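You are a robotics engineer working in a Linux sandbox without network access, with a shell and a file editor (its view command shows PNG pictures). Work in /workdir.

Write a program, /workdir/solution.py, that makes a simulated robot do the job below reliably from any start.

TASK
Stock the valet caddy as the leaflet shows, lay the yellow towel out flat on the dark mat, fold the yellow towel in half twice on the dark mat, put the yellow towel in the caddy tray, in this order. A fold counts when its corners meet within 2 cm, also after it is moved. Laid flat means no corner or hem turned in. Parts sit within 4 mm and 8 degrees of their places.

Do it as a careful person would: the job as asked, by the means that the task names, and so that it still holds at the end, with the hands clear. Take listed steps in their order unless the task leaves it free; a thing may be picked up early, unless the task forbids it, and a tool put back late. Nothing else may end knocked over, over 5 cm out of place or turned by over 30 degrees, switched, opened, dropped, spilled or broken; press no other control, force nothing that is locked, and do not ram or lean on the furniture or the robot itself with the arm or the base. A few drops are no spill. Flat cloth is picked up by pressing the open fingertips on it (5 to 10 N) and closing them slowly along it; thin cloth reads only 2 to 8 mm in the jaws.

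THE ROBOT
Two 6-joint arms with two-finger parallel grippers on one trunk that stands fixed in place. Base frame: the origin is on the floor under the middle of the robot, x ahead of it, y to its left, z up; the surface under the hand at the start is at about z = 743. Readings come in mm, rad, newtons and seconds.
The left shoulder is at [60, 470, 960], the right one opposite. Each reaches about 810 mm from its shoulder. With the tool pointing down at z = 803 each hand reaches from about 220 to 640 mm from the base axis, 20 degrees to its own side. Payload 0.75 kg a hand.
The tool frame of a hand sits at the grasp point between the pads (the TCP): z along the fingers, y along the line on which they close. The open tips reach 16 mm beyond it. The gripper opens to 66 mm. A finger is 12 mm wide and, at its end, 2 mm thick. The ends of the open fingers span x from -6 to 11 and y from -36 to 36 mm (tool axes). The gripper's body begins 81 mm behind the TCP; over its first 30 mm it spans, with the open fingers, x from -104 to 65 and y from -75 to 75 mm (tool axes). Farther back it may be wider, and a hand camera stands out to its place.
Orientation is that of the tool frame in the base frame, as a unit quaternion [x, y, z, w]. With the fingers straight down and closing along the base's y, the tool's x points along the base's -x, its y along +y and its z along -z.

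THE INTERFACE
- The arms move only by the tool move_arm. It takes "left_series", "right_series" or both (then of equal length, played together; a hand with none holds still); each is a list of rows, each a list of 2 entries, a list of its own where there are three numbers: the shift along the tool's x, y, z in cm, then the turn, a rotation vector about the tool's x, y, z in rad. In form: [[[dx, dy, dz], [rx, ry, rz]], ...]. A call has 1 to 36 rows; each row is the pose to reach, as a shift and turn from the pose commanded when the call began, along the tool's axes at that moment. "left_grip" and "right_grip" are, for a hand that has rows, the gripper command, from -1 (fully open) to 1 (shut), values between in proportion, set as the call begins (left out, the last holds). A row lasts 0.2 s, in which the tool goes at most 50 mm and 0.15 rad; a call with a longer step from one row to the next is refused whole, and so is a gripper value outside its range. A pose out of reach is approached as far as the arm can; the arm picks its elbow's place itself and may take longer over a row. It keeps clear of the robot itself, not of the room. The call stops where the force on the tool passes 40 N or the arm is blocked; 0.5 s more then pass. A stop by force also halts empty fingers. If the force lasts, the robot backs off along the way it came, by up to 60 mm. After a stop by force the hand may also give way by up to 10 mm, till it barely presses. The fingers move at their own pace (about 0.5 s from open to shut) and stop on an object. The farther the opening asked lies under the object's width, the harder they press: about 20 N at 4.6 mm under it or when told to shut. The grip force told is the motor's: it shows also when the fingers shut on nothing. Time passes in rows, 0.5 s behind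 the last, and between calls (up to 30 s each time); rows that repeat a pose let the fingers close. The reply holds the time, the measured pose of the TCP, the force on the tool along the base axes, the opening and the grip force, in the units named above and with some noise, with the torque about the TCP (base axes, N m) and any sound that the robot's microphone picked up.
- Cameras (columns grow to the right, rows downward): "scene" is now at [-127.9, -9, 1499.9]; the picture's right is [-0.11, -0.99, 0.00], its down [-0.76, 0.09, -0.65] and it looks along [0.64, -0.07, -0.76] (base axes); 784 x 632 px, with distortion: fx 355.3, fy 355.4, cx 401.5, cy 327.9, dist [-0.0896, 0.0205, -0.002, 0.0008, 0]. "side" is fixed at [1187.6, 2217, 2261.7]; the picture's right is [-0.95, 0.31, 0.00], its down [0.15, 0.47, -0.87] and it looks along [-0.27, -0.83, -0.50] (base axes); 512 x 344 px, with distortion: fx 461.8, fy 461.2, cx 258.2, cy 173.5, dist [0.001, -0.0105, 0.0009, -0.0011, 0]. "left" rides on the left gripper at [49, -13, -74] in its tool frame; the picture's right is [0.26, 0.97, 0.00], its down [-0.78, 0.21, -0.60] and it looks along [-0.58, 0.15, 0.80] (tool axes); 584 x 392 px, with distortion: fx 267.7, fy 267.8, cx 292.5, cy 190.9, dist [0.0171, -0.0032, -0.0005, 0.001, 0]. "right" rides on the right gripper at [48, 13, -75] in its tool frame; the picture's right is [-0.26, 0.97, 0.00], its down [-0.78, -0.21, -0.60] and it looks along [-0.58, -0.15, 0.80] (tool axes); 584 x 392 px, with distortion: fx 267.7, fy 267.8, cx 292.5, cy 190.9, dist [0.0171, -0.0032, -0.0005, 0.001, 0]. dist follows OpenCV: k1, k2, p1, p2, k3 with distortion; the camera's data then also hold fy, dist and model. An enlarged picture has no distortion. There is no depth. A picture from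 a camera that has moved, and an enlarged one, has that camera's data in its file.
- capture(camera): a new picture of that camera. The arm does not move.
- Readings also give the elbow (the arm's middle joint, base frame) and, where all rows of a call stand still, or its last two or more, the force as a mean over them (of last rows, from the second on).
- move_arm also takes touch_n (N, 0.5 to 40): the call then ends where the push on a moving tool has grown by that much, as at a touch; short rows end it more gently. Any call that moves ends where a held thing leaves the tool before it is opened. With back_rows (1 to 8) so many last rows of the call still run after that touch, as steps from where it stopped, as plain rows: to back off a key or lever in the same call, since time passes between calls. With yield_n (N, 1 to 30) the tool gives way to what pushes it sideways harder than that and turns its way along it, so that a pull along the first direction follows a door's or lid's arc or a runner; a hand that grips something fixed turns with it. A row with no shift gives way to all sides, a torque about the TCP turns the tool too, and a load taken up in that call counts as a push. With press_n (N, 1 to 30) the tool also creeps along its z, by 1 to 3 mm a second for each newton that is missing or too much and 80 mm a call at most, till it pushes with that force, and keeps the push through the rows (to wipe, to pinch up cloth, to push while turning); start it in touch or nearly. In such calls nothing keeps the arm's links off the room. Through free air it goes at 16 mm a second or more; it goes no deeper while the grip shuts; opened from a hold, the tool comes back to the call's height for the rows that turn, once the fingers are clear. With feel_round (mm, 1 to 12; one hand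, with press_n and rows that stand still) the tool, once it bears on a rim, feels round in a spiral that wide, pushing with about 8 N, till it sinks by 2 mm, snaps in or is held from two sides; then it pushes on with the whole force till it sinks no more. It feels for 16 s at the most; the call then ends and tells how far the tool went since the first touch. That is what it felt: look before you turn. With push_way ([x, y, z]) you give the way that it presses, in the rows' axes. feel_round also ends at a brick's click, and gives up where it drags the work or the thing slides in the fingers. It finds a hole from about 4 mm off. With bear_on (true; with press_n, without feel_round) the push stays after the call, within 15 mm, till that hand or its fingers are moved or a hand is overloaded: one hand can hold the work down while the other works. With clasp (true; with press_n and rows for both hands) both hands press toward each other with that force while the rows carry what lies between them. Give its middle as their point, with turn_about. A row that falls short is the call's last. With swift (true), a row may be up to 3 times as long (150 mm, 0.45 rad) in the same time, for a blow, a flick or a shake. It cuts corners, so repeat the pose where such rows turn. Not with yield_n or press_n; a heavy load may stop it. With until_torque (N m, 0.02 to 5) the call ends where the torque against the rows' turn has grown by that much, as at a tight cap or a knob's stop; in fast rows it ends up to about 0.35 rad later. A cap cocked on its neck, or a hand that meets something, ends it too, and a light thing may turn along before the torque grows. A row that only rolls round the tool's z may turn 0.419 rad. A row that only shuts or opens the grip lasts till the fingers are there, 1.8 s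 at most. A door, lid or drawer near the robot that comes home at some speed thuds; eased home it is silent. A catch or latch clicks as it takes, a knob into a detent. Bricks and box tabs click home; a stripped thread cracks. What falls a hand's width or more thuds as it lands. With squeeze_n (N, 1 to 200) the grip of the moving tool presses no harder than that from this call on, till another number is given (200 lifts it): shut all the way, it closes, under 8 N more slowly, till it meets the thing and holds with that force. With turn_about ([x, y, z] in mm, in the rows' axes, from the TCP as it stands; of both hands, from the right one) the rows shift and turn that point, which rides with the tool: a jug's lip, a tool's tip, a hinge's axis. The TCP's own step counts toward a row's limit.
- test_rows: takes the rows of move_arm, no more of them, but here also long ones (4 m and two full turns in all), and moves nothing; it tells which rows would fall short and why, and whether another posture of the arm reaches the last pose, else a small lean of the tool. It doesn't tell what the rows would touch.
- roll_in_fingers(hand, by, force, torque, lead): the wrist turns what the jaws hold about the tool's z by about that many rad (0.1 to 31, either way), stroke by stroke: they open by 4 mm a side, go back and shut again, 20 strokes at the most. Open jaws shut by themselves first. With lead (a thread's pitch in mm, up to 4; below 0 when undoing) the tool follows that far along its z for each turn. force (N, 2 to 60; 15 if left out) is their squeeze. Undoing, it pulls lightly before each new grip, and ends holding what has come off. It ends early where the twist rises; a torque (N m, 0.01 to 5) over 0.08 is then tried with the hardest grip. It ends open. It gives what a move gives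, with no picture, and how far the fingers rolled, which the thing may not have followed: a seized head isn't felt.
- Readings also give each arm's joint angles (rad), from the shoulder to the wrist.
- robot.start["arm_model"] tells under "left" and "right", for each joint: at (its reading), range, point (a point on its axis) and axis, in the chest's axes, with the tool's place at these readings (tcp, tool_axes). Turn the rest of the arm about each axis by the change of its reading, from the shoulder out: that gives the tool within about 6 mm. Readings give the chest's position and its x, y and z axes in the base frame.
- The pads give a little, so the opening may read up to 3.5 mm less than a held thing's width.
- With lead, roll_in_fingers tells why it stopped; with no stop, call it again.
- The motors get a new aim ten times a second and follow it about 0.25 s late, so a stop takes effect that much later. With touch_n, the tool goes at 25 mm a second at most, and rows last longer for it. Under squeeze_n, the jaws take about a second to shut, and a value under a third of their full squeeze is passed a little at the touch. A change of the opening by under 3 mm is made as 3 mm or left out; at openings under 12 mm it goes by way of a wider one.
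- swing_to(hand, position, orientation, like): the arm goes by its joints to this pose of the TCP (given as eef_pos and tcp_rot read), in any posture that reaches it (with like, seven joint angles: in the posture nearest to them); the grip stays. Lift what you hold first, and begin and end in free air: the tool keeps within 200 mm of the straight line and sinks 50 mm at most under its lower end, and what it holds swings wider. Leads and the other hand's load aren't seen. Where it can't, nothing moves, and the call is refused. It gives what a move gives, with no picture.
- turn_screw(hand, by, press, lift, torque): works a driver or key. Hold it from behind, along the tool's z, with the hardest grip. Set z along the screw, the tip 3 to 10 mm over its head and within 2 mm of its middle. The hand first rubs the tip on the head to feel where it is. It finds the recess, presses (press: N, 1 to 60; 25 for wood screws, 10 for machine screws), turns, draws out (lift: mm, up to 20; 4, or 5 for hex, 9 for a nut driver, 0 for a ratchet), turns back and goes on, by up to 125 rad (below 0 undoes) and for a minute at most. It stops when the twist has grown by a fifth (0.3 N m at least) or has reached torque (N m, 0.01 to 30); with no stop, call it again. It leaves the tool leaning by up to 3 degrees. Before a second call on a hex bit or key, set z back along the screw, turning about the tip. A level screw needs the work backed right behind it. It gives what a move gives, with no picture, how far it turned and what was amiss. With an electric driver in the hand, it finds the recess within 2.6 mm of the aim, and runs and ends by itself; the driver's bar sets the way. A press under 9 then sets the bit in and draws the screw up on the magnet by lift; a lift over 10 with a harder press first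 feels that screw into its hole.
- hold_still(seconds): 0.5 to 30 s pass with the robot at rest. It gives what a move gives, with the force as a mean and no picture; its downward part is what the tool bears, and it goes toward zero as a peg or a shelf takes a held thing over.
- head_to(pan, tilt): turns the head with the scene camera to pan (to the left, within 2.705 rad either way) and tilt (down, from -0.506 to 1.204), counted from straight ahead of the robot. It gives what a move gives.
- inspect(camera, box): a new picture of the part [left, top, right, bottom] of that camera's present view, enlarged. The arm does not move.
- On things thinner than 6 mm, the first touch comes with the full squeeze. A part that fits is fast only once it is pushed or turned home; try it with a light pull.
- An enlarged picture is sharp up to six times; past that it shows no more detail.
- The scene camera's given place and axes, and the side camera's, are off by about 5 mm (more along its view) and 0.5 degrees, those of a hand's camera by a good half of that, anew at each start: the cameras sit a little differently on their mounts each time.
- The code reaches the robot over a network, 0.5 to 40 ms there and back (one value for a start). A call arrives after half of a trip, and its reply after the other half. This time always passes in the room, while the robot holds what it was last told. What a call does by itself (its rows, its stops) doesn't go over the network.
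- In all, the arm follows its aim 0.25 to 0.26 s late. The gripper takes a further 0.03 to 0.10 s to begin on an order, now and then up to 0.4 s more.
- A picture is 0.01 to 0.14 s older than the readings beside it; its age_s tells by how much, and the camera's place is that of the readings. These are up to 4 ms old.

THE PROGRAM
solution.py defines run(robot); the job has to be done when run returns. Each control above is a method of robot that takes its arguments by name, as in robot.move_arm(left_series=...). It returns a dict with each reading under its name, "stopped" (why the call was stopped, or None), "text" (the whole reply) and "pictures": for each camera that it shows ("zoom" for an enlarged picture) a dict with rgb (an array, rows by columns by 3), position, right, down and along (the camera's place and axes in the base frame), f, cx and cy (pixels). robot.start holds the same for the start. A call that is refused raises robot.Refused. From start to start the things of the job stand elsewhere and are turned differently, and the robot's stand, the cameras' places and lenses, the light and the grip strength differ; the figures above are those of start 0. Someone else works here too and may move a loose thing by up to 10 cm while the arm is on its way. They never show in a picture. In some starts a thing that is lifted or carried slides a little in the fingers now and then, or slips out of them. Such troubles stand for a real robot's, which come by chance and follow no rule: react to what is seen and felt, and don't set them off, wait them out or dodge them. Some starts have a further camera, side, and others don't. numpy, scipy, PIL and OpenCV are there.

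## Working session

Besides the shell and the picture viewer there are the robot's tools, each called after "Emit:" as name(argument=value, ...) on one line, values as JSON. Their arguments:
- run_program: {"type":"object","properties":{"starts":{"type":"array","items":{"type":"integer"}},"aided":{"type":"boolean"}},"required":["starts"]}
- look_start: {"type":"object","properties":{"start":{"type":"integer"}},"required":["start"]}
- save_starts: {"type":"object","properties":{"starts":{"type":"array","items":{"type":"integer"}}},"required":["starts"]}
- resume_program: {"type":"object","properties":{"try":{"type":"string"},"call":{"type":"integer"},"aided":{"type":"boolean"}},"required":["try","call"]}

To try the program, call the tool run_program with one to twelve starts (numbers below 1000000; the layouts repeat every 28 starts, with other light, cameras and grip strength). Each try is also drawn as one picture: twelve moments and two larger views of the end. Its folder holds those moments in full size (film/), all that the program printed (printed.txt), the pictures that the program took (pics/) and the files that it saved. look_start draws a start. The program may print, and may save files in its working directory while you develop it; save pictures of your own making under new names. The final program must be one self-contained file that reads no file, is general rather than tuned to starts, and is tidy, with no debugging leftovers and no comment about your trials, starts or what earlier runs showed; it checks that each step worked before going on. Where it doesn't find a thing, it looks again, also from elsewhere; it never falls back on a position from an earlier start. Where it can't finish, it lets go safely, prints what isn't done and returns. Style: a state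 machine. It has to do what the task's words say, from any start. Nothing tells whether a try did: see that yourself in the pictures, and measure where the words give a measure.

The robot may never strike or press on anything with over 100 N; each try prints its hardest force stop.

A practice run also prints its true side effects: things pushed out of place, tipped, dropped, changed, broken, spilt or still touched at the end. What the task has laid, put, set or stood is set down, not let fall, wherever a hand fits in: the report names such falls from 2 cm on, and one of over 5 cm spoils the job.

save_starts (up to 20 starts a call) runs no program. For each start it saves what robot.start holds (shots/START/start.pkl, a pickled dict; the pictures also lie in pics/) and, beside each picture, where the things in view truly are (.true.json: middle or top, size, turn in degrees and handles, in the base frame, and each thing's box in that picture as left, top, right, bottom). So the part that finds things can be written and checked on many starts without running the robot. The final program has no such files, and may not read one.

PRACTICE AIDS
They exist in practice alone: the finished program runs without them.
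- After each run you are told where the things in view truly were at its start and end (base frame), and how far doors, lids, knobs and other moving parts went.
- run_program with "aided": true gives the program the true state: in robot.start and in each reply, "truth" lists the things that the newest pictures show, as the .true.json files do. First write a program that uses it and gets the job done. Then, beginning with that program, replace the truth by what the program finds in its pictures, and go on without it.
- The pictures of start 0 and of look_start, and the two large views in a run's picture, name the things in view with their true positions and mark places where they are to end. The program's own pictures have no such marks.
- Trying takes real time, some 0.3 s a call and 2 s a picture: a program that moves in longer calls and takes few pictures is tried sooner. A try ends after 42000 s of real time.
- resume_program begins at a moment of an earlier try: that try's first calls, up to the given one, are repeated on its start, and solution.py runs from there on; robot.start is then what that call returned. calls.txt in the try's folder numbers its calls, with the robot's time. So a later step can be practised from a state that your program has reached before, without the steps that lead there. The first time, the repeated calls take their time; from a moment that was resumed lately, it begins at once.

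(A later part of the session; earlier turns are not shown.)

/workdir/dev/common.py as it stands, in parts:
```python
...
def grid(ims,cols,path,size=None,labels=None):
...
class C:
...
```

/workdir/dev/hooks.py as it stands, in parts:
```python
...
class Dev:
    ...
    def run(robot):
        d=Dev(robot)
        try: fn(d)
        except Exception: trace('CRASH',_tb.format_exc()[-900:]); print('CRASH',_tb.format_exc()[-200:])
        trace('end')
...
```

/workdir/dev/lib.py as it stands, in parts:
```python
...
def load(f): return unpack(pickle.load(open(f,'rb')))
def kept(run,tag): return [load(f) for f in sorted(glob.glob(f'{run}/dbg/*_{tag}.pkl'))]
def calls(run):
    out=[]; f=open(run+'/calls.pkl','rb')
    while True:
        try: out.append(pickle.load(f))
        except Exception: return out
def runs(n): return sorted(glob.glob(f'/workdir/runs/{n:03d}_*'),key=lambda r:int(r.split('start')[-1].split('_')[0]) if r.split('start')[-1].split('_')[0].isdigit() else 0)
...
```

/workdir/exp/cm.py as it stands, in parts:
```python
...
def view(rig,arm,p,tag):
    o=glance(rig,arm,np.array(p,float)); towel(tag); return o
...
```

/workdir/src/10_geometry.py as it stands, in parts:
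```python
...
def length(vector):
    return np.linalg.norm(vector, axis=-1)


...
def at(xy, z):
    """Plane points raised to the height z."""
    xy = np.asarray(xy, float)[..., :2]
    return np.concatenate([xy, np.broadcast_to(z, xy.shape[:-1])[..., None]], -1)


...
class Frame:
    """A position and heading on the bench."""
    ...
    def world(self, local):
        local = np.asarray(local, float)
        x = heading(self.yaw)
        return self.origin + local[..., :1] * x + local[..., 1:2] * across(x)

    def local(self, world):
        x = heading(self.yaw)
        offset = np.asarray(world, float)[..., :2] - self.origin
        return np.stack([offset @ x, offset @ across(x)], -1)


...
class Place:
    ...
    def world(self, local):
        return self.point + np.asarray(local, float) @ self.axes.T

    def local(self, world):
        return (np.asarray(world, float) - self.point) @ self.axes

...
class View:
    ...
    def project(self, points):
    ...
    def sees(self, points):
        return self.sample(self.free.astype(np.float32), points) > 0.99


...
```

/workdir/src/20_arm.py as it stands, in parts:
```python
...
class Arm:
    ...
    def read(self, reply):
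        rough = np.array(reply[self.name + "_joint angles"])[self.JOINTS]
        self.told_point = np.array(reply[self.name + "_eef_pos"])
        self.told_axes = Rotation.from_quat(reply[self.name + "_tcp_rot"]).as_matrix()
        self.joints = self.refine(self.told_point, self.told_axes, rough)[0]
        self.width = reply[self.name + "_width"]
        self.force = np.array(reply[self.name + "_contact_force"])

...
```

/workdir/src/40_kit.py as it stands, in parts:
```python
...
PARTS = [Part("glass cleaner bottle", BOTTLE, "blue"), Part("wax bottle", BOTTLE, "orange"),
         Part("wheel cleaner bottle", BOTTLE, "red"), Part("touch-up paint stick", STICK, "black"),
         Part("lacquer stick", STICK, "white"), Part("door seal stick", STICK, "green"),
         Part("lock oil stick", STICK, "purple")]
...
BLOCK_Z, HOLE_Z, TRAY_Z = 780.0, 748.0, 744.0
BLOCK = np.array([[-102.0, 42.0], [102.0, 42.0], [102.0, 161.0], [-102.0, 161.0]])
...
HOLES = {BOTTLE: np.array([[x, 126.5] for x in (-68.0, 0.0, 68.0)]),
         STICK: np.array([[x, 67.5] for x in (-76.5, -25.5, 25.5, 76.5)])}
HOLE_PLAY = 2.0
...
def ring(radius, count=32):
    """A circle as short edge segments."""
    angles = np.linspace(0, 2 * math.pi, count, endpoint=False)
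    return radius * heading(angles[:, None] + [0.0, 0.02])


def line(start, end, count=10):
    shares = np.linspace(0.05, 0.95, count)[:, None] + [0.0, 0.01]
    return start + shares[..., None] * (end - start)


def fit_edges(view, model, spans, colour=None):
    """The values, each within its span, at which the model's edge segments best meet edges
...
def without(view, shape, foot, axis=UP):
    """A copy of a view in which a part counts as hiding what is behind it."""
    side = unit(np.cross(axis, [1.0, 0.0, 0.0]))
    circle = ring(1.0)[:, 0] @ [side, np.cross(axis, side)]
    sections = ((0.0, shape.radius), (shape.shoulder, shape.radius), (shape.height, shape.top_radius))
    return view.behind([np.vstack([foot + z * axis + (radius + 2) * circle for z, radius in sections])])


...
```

```bash
cd /workdir/dev && cat > v4.py <<'EOF'
from lib import *
ims=[];lab=[]
def add(run,f):
    k=load(glob.glob(f'../runs/{run}/dbg/{f}*')[0]); v=k['obj']; im=v.rgb.copy(); im[~v.free]=(im[~v.free]*0.6+[80,0,0]).astype(np.uint8)
    for n,t in k['truth'].items():
        if 'stick' in n or 'bottle' in n:
            c=np.array(t['centre'],float); c[2]+=42 if 'stick' in n else 60
            cv2.circle(im,tuple(v.project(c).round().astype(int).tolist()),2,(255,255,0),-1)
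    ims.append(im); lab.append(run[-2:]+' '+f)
for f in('089','090','091','092'): add('040_start20',f)
add('040_start22','046'); add('040_start22','067')
grid(ims,3,'/workdir/view/a.png',size=(584,392),labels=lab)
EOF
python3 v4.py; grep -n "black" ../runs/040_start20/log.txt | tail -30 | cut -c1-150 | head -12; sed -n '/^\[3[0-9][0-9] 48[0-9]s/,/TROUBLE/p' ../runs/040_start22/log.txt | cut -c1-160 | tail -22
```

```text
366:[472 748s 906r] parts [black,[268.1,200.3],0.13]
367:[481 768s 927r] parts [black,[268.1,86.3],0.12]
368:[490 790s 950r] parts [black,[529.1,-387.7],0.42]
375:[492 798s 957r] black seen 0.70 [-3.0,3.0] [-1.83,1.39,0.0]
390:[511 822s 986r] RESULT black [-76.6,68.4] 790.00 0 [442.00,-457.00,760.00]
391:[512 822s 986r]   seated black 0.64
404:[516 826s 992r]   seated black 0.00
407:[520 832s 998r]   seated black 0.00
410:[524 840s 1007r]   seated black 0.00
413:[528 847s 1015r]   seated black 0.00
421:[542 870s 1039r] parts [black,[268.1,200.3],0.15]
422:[550 889s 1058r] parts [black,[265.1,20.3],0.12]
[315 489s 606r]   settle [-0.97,0.28] -2.50 1.38
[316 492s 608r]   settle [0.94,0.47] 0.22 4.37
[317 493s 610r]   shut 23.40 [-1.1,-0.2,65.1] [1.9,1.6,-1000.0]
[319 494s 612r]   held [-0.87,-1.08,0.02,0.48] 0 0.58
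[319 494s 612r]   grip gap 42.00 pitch -0.00 roll -0.00
[319 494s 612r]   carry at 788.00
[323 501s 622r]   held [0.76,0.54,0.19,0.71] 0 0.48
[325 504s 625r]   set [0.26,1.38,-0.39] [-1.0,3.4,8.4]
[329 509s 631r] == SEAT_PART
[329 509s 631r] SAVED job
[330 512s 634r]   grip gap 6.78 pitch 0.00 roll 0.26
[330 512s 634r]   grip gap 43.32 pitch 0.00 roll -0.00
[332 516s 638r] purple seen 0.64 [0.0,0.0] [0.89,-1.28,0.0]
[333 518s 640r]   settle [1.16,-0.82] -3.62 7.88
[334 521s 642r]   settle [-0.49,-0.53] 0.02 6.60
[335 522s 644r]   shut 23.40 [1.1,0.3,64.8] [-6.8,4.8,-1000.0]
[337 523s 646r]   held [0.26,0.63,0.4,-1.4] 0 0.40
[337 523s 646r]   grip gap 6.72 pitch 0.01 roll 1.95
[337 523s 646r]   carry at 840.00
[341 531s 656r]   held [0.08,-1.13,-0.32,0.7] 0 0.45
[341 531s 656r] caddy contrast 0.00
[341 531s 656r] TROUBLE the caddy is not where it was
```

View /workdir/view/a.png

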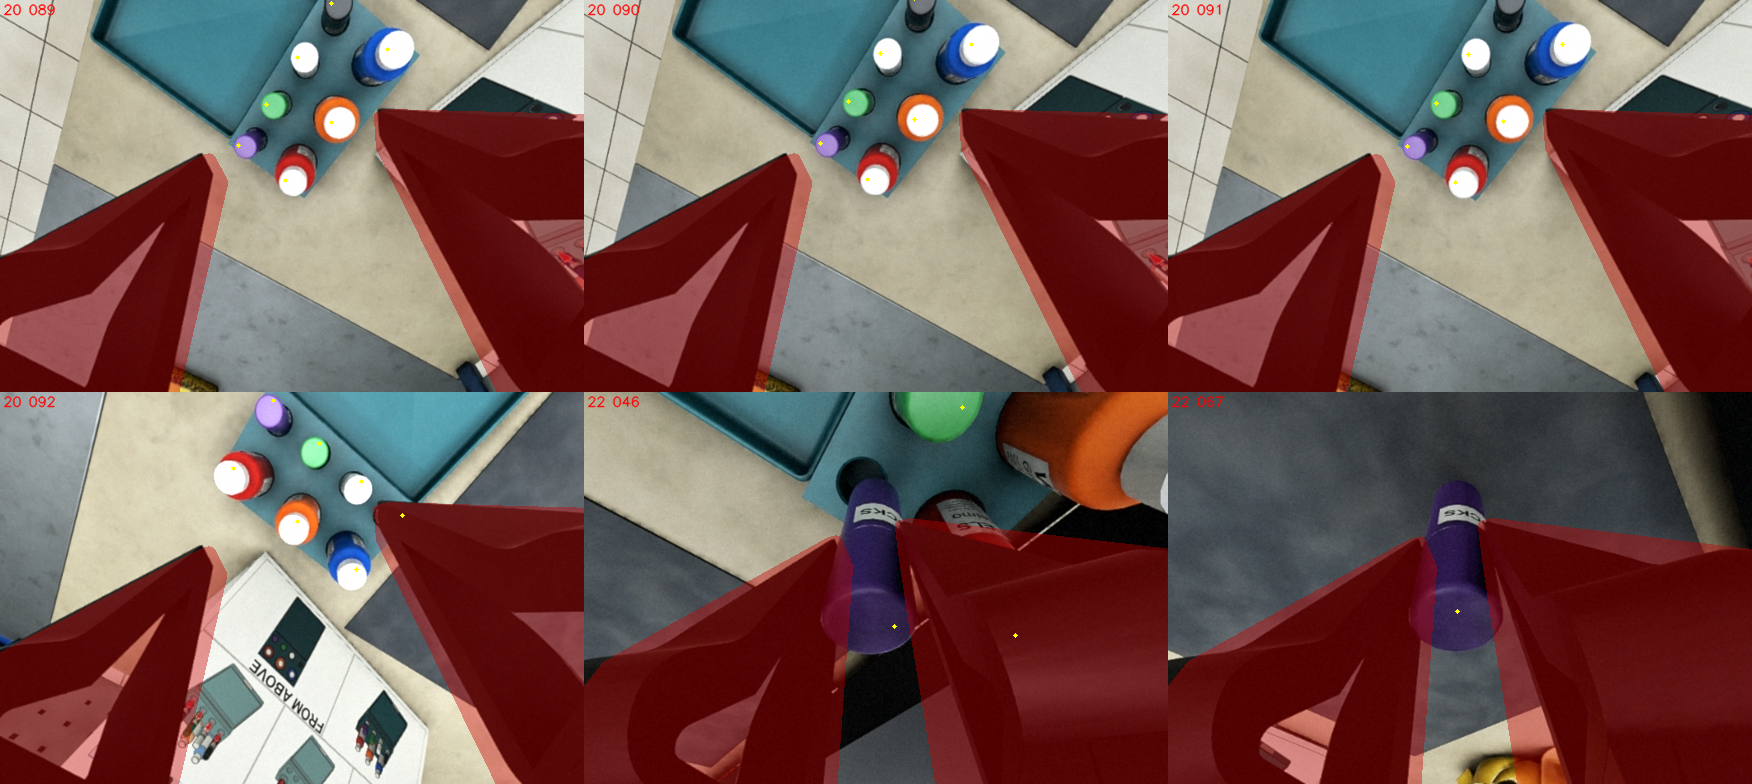

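```bash
cd /workdir/runs; grep -E "parts|seen|TROUBLE|  set |RESULT green" 040_start18/log.txt | sed -n '/544s/,$p' | cut -c1-130 | head -24; echo;  grep -E "parts|seen|TROUBLE|  set " 040_start22/log.txt | sed -n '/677s/,$p' | cut -c1-130 | head -12; echo; grep -B3 -A14 "slipped" 040_start20/log.txt | cut -c1-200; echo; grep -h "seated" 040_start14/log.txt | head -16 | awk '{print $5,$6}' | tr '\n' ';'; grep -E "TROUBLE|contrast" 040_start14/log.txt | awk '{print $2,$4,$5,$6}' | tr '\n' ';'
```

```text
[355 544s 645r] TROUBLE the caddy is not where it was
[361 555s 659r]   set [1.34,0.82,2.92] [0.4,2.2,12.8]
[378 580s 686r] parts [green,[315.9,38.5],0.64]
[381 589s 694r] green seen 0.11 [-18.0,-33.0] None
[381 589s 694r] TROUBLE the door seal stick is not where it was
[394 613s 720r] parts [green,[288.9,65.5],0.60]
[396 618s 725r] green seen 0.00 [-18.0,-3.0] None
[396 618s 725r] TROUBLE the door seal stick is not where it was
[409 643s 752r] parts [green,[282.9,-9.5],0.55]
[412 650s 759r] green seen 0.56 [6.0,6.0] [4.4,5.3,0.0]
[422 667s 780r] TROUBLE the caddy is not where it was
[428 678s 796r]   set [0.14,-1.31,3.72] [-3.2,-5.2,0.0]
[429 680s 798r]   set [0.43,-0.03,3.8] [-5.4,-11.5,7.4]
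[430 681s 800r]   set [3.7,5.5,3.5] [-1.9,-3.1,0.6]
[447 713s 833r] parts [green,[288.9,35.5],0.63]
[450 719s 839r] green seen 0.60 [0.0,-42.0] [-2.4,-45.0,0.0]
[452 721s 841r] green seen 0.59 [0.0,3.0] [-1.43,1.66,0.0]
[461 737s 862r] TROUBLE the caddy is not where it was
[467 748s 878r]   set [2.98,2.31,2.88] [1.7,2.2,10.9]
[484 788s 918r] parts [green,[282.9,-9.5],0.55]
[487 796s 925r] green seen 0.58 [6.0,9.0] [5.1,6.9,0.0]
[496 812s 944r] TROUBLE the caddy is not where it was

[431 677s 820r] TROUBLE the caddy is not where it was
[437 688s 834r]   set [0.64,-0.9,1.42] [-0.4,0.4,11.1]
[454 716s 864r] parts [purple,[282.7,72.4],0.61]
[456 719s 869r] purple seen 0.00 [-15.0,-3.0] None
[456 719s 869r] TROUBLE the lock oil stick is not where it was
[469 746s 897r] parts [purple,[342.7,0.4],0.00]
[477 766s 916r] parts [purple,[285.7,0.4],0.60]
[480 774s 924r] purple seen 0.61 [3.0,3.0] [1.91,1.64,0.0]
[489 787s 941r] TROUBLE the caddy is not where it was
[495 798s 955r]   set [0.15,0.19,1.5] [-0.5,-1.0,10.8]
[512 836s 994r] parts [purple,[282.7,72.4],0.62]
[514 841s 999r] purple seen 0.00 [-150.0,-150.0] None

[152 243s 306r]   held [-1.39,-0.92,-0.85,0.23] 0 0.43
[152 243s 306r]   grip gap 56.13 pitch 0.00 roll -0.00
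[152 243s 307r]   carry at 848.00
[155 250s 317r] TROUBLE a part slipped out of the fingers
[155 250s 317r] == FIND_CADDY
[155 250s 317r] SAVED job
[157 253s 321r] caddy 0.61 [451.8,-458.5]
[159 255s 325r] caddy contrast 0.45
[160 258s 329r] == FIND_PARTS
[160 258s 329r] SAVED job
[168 266s 339r] parts [red,[325.1,2.3],1.01] [black,[349.1,149.3],0.70] [white,[364.1,254.3],0.83] [green,[364.1,419.3],0.74] [purple,[322.1,203.3],0.75]
[168 266s 339r] == NEXT_PART
[168 266s 339r] SAVED job
[168 266s 339r] == SEAT_PART
[168 266s 339r] SAVED job
[169 272s 344r]   grip gap 25.00 pitch 0.00 roll 1.04
[169 272s 344r]   grip gap 55.00 pitch 0.00 roll -0.00
[171 276s 348r] red seen 0.83 [3.0,-3.0] [1.7,0.14,0.0]

orange 0.83;red 0.80;blue 0.84;black 0.70;white 0.76;green 0.62;purple 0.75;orange 0.63;red 0.81;blue 0.00;black 0.70;white 0.77;green 0.76;purple 0.76;blue 0.00;blue 0.00;74s caddy contrast 0.45;137s caddy contrast 0.42;201s caddy contrast 0.45;263s caddy contrast 0.44;322s caddy contrast 0.46;378s caddy contrast 0.45;386s caddy contrast 0.45;444s caddy contrast 0.44;508s caddy contrast 0.37;525s caddy contrast 0.39;531s caddy contrast 0.39;539s caddy contrast 0.38;548s caddy contrast 0.38;550s TROUBLE the glass;555s caddy contrast 0.26;612s caddy contrast 0.00;612s TROUBLE the caddy;633s caddy contrast 0.41;697s caddy contrast 0.00;697s TROUBLE the caddy;718s caddy contrast 0.41;758s caddy contrast 0.00;758s TROUBLE the caddy;779s caddy contrast 0.40;826s caddy contrast 0.00;826s TROUBLE the caddy;848s caddy contrast 0.41;901s caddy contrast 0.32;916s caddy contrast 0.26;922s caddy contrast 0.30;930s caddy contrast 0.30;941s caddy contrast 0.33;
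```

```bash
cd /workdir/dev && python3 - <<'EOF'
from lib import *
for n,name,kw,r in calls('../runs/040_start20'):
    if 150<=n<=163: print(n,name,len(kw.get('left_series',[])),len(kw.get('right_series',[])),r['time'],r['left_eef_pos'],r['left_width'],r['stopped'],[l for l in r['text'].split('\n') if 'sound' in l or 'thud' in l])
import collections
for r in runs(40):
    print(r[-7:],[ (n,x['stopped'][:70]) for n,name,kw,x in calls(r) if x.get('stopped') and 'touch' not in x['stopped'] and 'as much as' not in x['stopped']][:6])
EOF
```

```text
150 move_arm 3 0 241.7 [423.2, 391.8, 815.6] 39.8 None []
151 move_arm 3 0 242.8 [424.0, 393.4, 840.0] 39.7 None []Traceback (most recent call last):
  File "<stdin>", line 3, in <module>
KeyError: 'time'
```

```bash
cd /workdir/dev && python3 - <<'EOF'
from lib import *
for n,name,kw,r in calls('../runs/040_start20'):
    if 152<=n<=163 and 'time' in r: print(n,name,len(kw.get('left_series',[])),len(kw.get('right_series',[])),r['time'],r['left_eef_pos'],r['left_width'],r['stopped'],[l for l in r['text'].split('\n') if 'sound' in l or 'thud' in l])
import collections
for r in runs(40):
    print(r[-7:],[ (n,x['stopped'][:70]) for n,name,kw,x in calls(r) if x.get('stopped') and 'push' not in x['stopped'] and 'as much as' not in x['stopped']][:4])
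EOF
```

```text
153 move_arm 7 0 245.2 [423.3, 394.6, 924.3] 39.7 None []
154 move_arm 14 0 248.6 [323.6, 5.0, 916.4] 39.7 None []
155 move_arm 7 0 250.5 [322.4, -2.0, 870.5] 25.1 None []
156 move_arm 0 9 252.9 [322.3, -2.0, 870.4] 25.1 None []
158 move_arm 0 6 255.2 [322.2, -1.9, 870.4] 25.1 None []
160 move_arm 0 7 257.7 [322.2, -1.9, 870.3] 25.1 None []
161 move_arm 11 0 260.4 [372.0, 208.2, 1067.0] 66.0 None []
163 move_arm 6 0 262.1 [369.4, 353.3, 1073.3] 66.0 None []
start14 []
start15 []
start16 []
start17 []
start18 []
start19 []
start20 []
start21 []
start22 []
start23 []
start24 []
start25 []
```

```bash
cd /workdir/dev && cat > v5.py <<'EOF'
from lib import *
ims=[];lab=[]
for run,i in (('040_start22',-3),('040_start16',0),('040_start23',0),('040_start15',0)):
    ks=kept('../runs/'+run,'stock') or [load(glob.glob(f'../runs/{run}/dbg/046*')[0])]
    k=ks[0]; v=k['obj']; t=k['truth']['valet caddy']; F=k.get('caddy') or Frame(np.array(t['centre'][:2],float),math.radians(t['yaw']))
    im=cv2.resize(v.rgb,None,fx=2,fy=2,interpolation=cv2.INTER_CUBIC); im=np.clip(im*1.4,0,255).astype(np.uint8)
    if 'caddy' in k:
      for z,col,pts in ((780,(255,0,0),BLOCK),(760,(255,255,0),np.array([[-102,42],[-102,-161],[102,-161],[102,42.]]))):
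        P=v.project(at(F.world(np.concatenate([np.linspace(pts[i-1],pts[i],14) for i in range(4)])),z))*2+.5
        for p in P: cv2.circle(im,tuple(p.round().astype(int).tolist()),1,col,-1)
    ims.append(im[:450,100:1000]); lab.append(run)
grid(ims,2,'/workdir/view/a.png',size=(900,450),labels=lab)
EOF
python3 v5.py
```

```text
(no output)
```

View /workdir/view/a.png

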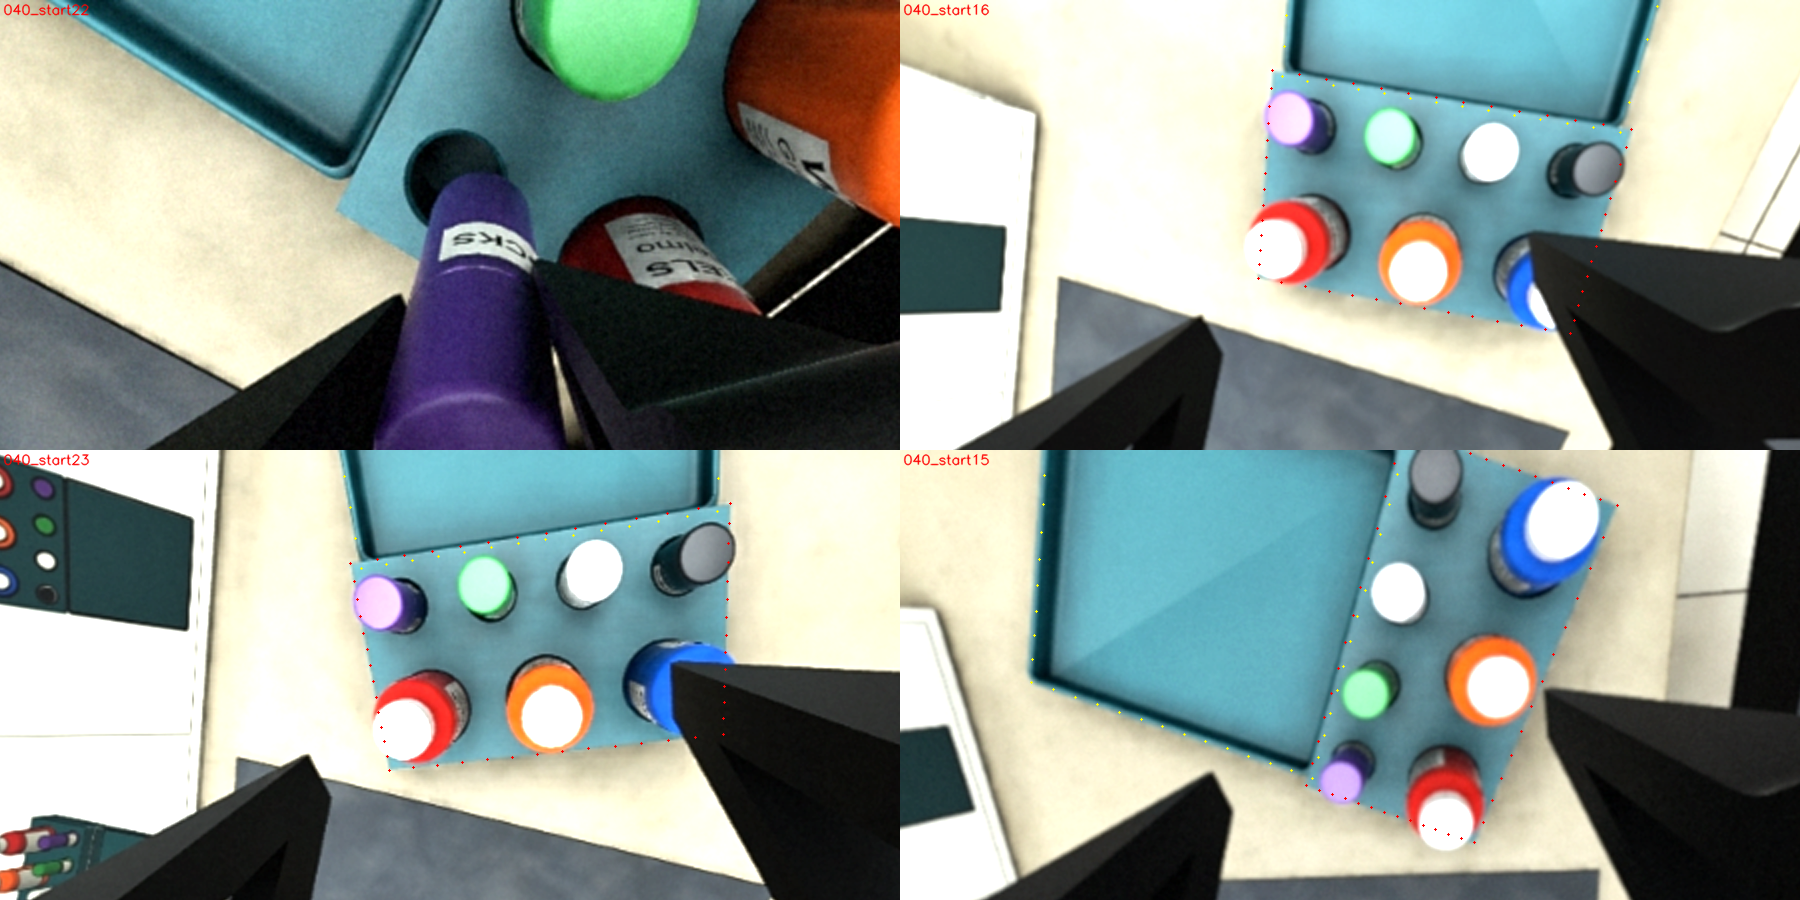

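```bash
cd /workdir/dev && cat edit.py && cat > t_seat.py <<'EOF'
from lib import *
import sys
shapes={p.name:p for p in PARTS}
def variant(view,caddy,filled,n_edge,n_ring):
    edges=[line(BLOCK[i-1],BLOCK[i],n_edge) for i in range(4)]
    for shape,holes in HOLES.items():
        edges+=[hole+ring(shape.radius+HOLE_PLAY,n_ring) for hole in holes if not any(length(hole-o)<1 for o in filled)]
    edges=np.concatenate(edges)
    def moved(values):
        block=Frame(caddy.world(BLOCK.mean(0))+values[:2],caddy.yaw+values[2]); return Frame(block.world(-BLOCK.mean(0)),block.yaw)
    values,c=fit_edges(view,lambda v: at(moved(v).world(edges),BLOCK_Z),[8,8,0.06])
    return moved(values),c,int(view.sees(at(caddy.world(edges[:,0]),BLOCK_Z)).sum())
def one(r):
    out=[]; job=pickle.load(open(r+'/job.pkl','rb')); C=Frame(*job['caddy'])
    allh=np.vstack(list(HOLES.values()))
    for k in kept(r,'held'):
        tool=k['tool']; foot=tool.world(k['load'][0]); loc=C.local(foot)
        d=length(allh-loc)
        if d.min()>14 or foot[2]<790: continue
        hole=allh[d.argmin()]; part=shapes[k['part']]; t=k['truth']['valet caddy']; T=Frame(np.array(t['centre'][:2],float),math.radians(t['yaw']))
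        prior=Frame(foot[:2]-Frame(np.zeros(2),C.yaw).world(hole),C.yaw)
        v=without(k['obj'],part.shape,foot); filled=[]
        for p in PARTS:
            if p is part or p.name not in k['truth']: continue
            l=T.local(np.array(k['truth'][p.name]['centre'],float)); dd=length(allh-l)
            if dd.min()<6 and k['truth'][p.name]['centre'][2]<812: filled.append(allh[dd.argmin()]); v=without(v,p.shape,at(prior.world(filled[-1]),HOLE_Z))
        a,ca,na=variant(v,prior,filled+[hole],10,20); b,cb,nb=variant(v,prior,filled,24,32)
        out.append('%s %-6s n%d old c%.2f n%3d %s | new c%.2f n%3d %s'%(r[-2:],part.colour,len(filled),ca,na,np.round(a.world(hole)-foot[:2],1),cb,nb,np.round(b.world(hole)-foot[:2],1))+(' <<' if length(a.world(hole)-b.world(hole))>0.8 or ca==0 else ''))
    return out
from multiprocessing import Pool
R=sum(Pool(8).map(one,runs(40)),[])
print(len(R)); print('\n'.join(x for x in R if '<<' in x)); print(sorted(float(x.split('new c')[1][:4]) for x in R)[:10])
EOF
python3 t_seat.py
```

```text
def sub(path,*pairs):
    s=open(path).read()
    for a,b in pairs:
        assert s.count(a)==1,(path,a,s.count(a))
        s=s.replace(a,b)
    open(path,'w').write(s)
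def between(path,first,last,text):
    s=open(path).read(); a=s.index(first); b=s.index(last,a) if last else len(s)
    open(path,'w').write(s[:a]+text+s[b:])
102
14 blue   n6 old c0.00 n  4 [0. 0.] | new c0.35 n 20 [-0.2 -1.6] <<
14 blue   n6 old c0.00 n  8 [0. 0.] | new c0.36 n 31 [-1.8  0.5] <<
14 blue   n6 old c0.00 n  9 [0. 0.] | new c0.35 n 34 [-3.  -0.1] <<
14 blue   n6 old c0.00 n  9 [0. 0.] | new c0.35 n 30 [-3.4  0.4] <<
15 green  n5 old c0.38 n 24 [1.8 0.5] | new c0.37 n 60 [1.  1.1] <<
18 green  n6 old c0.00 n  7 [0. 0.] | new c0.46 n 27 [-0.2  0.1] <<
18 green  n6 old c0.00 n  8 [0. 0.] | new c0.45 n 30 [ 0.8 -0.1] <<
18 green  n6 old c0.00 n  2 [0. 0.] | new c0.39 n 18 [-3.6 -4. ] <<
18 green  n6 old c0.00 n  9 [0. 0.] | new c0.45 n 30 [ 2.3 -2.1] <<
19 green  n5 old c0.41 n 24 [5.2 1.3] | new c0.38 n 54 [3.4 1.5] <<
20 purple n4 old c0.43 n 51 [-1.9 -1. ] | new c0.44 n103 [-1.2 -0.6] <<
20 green  n6 old c0.37 n 14 [-2.8  2.1] | new c0.41 n 44 [-2.6  3. ] <<
22 white  n5 old c0.40 n 17 [2.6 3.8] | new c0.25 n 38 [-0.2  2.4] <<
22 purple n6 old c0.00 n  5 [0. 0.] | new c0.42 n 24 [6.1 2.9] <<
22 purple n6 old c0.00 n  7 [0. 0.] | new c0.26 n 25 [0.3 1.8] <<
22 purple n6 old c0.00 n  6 [0. 0.] | new c0.25 n 26 [1.8 1.1] <<
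22 purple n6 old c0.00 n  6 [0. 0.] | new c0.26 n 25 [1.2 2.2] <<
[0.25, 0.25, 0.26, 0.26, 0.34, 0.34, 0.35, 0.35, 0.35, 0.36]
```

```bash
cd /workdir/dev && python3 - <<'EOF'
s=open('t_seat.py').read()
s=s[:s.index('from multiprocessing')]
s=s.replace("        out.append(","""        if cb<0.3 or length(a.world(hole)-b.world(hole))>1.7:
            im=v.rgb.copy(); im=np.clip(im*1.5,0,255).astype(np.uint8); im[~v.free]=(im[~v.free]*0.6+[60,0,0]).astype(np.uint8); im=cv2.resize(im,None,fx=2,fy=2)
            E=np.concatenate([line(BLOCK[i-1],BLOCK[i],40) for i in range(4)]+[hole+ring(part.shape.radius+2,32)])[:,0]
            for p in v.project(at(b.world(E),BLOCK_Z))*2+.5: cv2.circle(im,tuple(p.round().astype(int).tolist()),1,(255,255,0),-1)
            ims.append(im[:400,280:880]); lab.append(r[-2:]+part.colour+' %.2f'%cb)
        out.append(""")
exec(s); ims=[];lab=[]
for r in runs(40):
    if r[-2:] in('18','19','22','14'): one(r)
grid(ims[:12],4,'/workdir/view/a.png',size=(480,320),labels=lab[:12])
EOF
```

```text
(no output)
```

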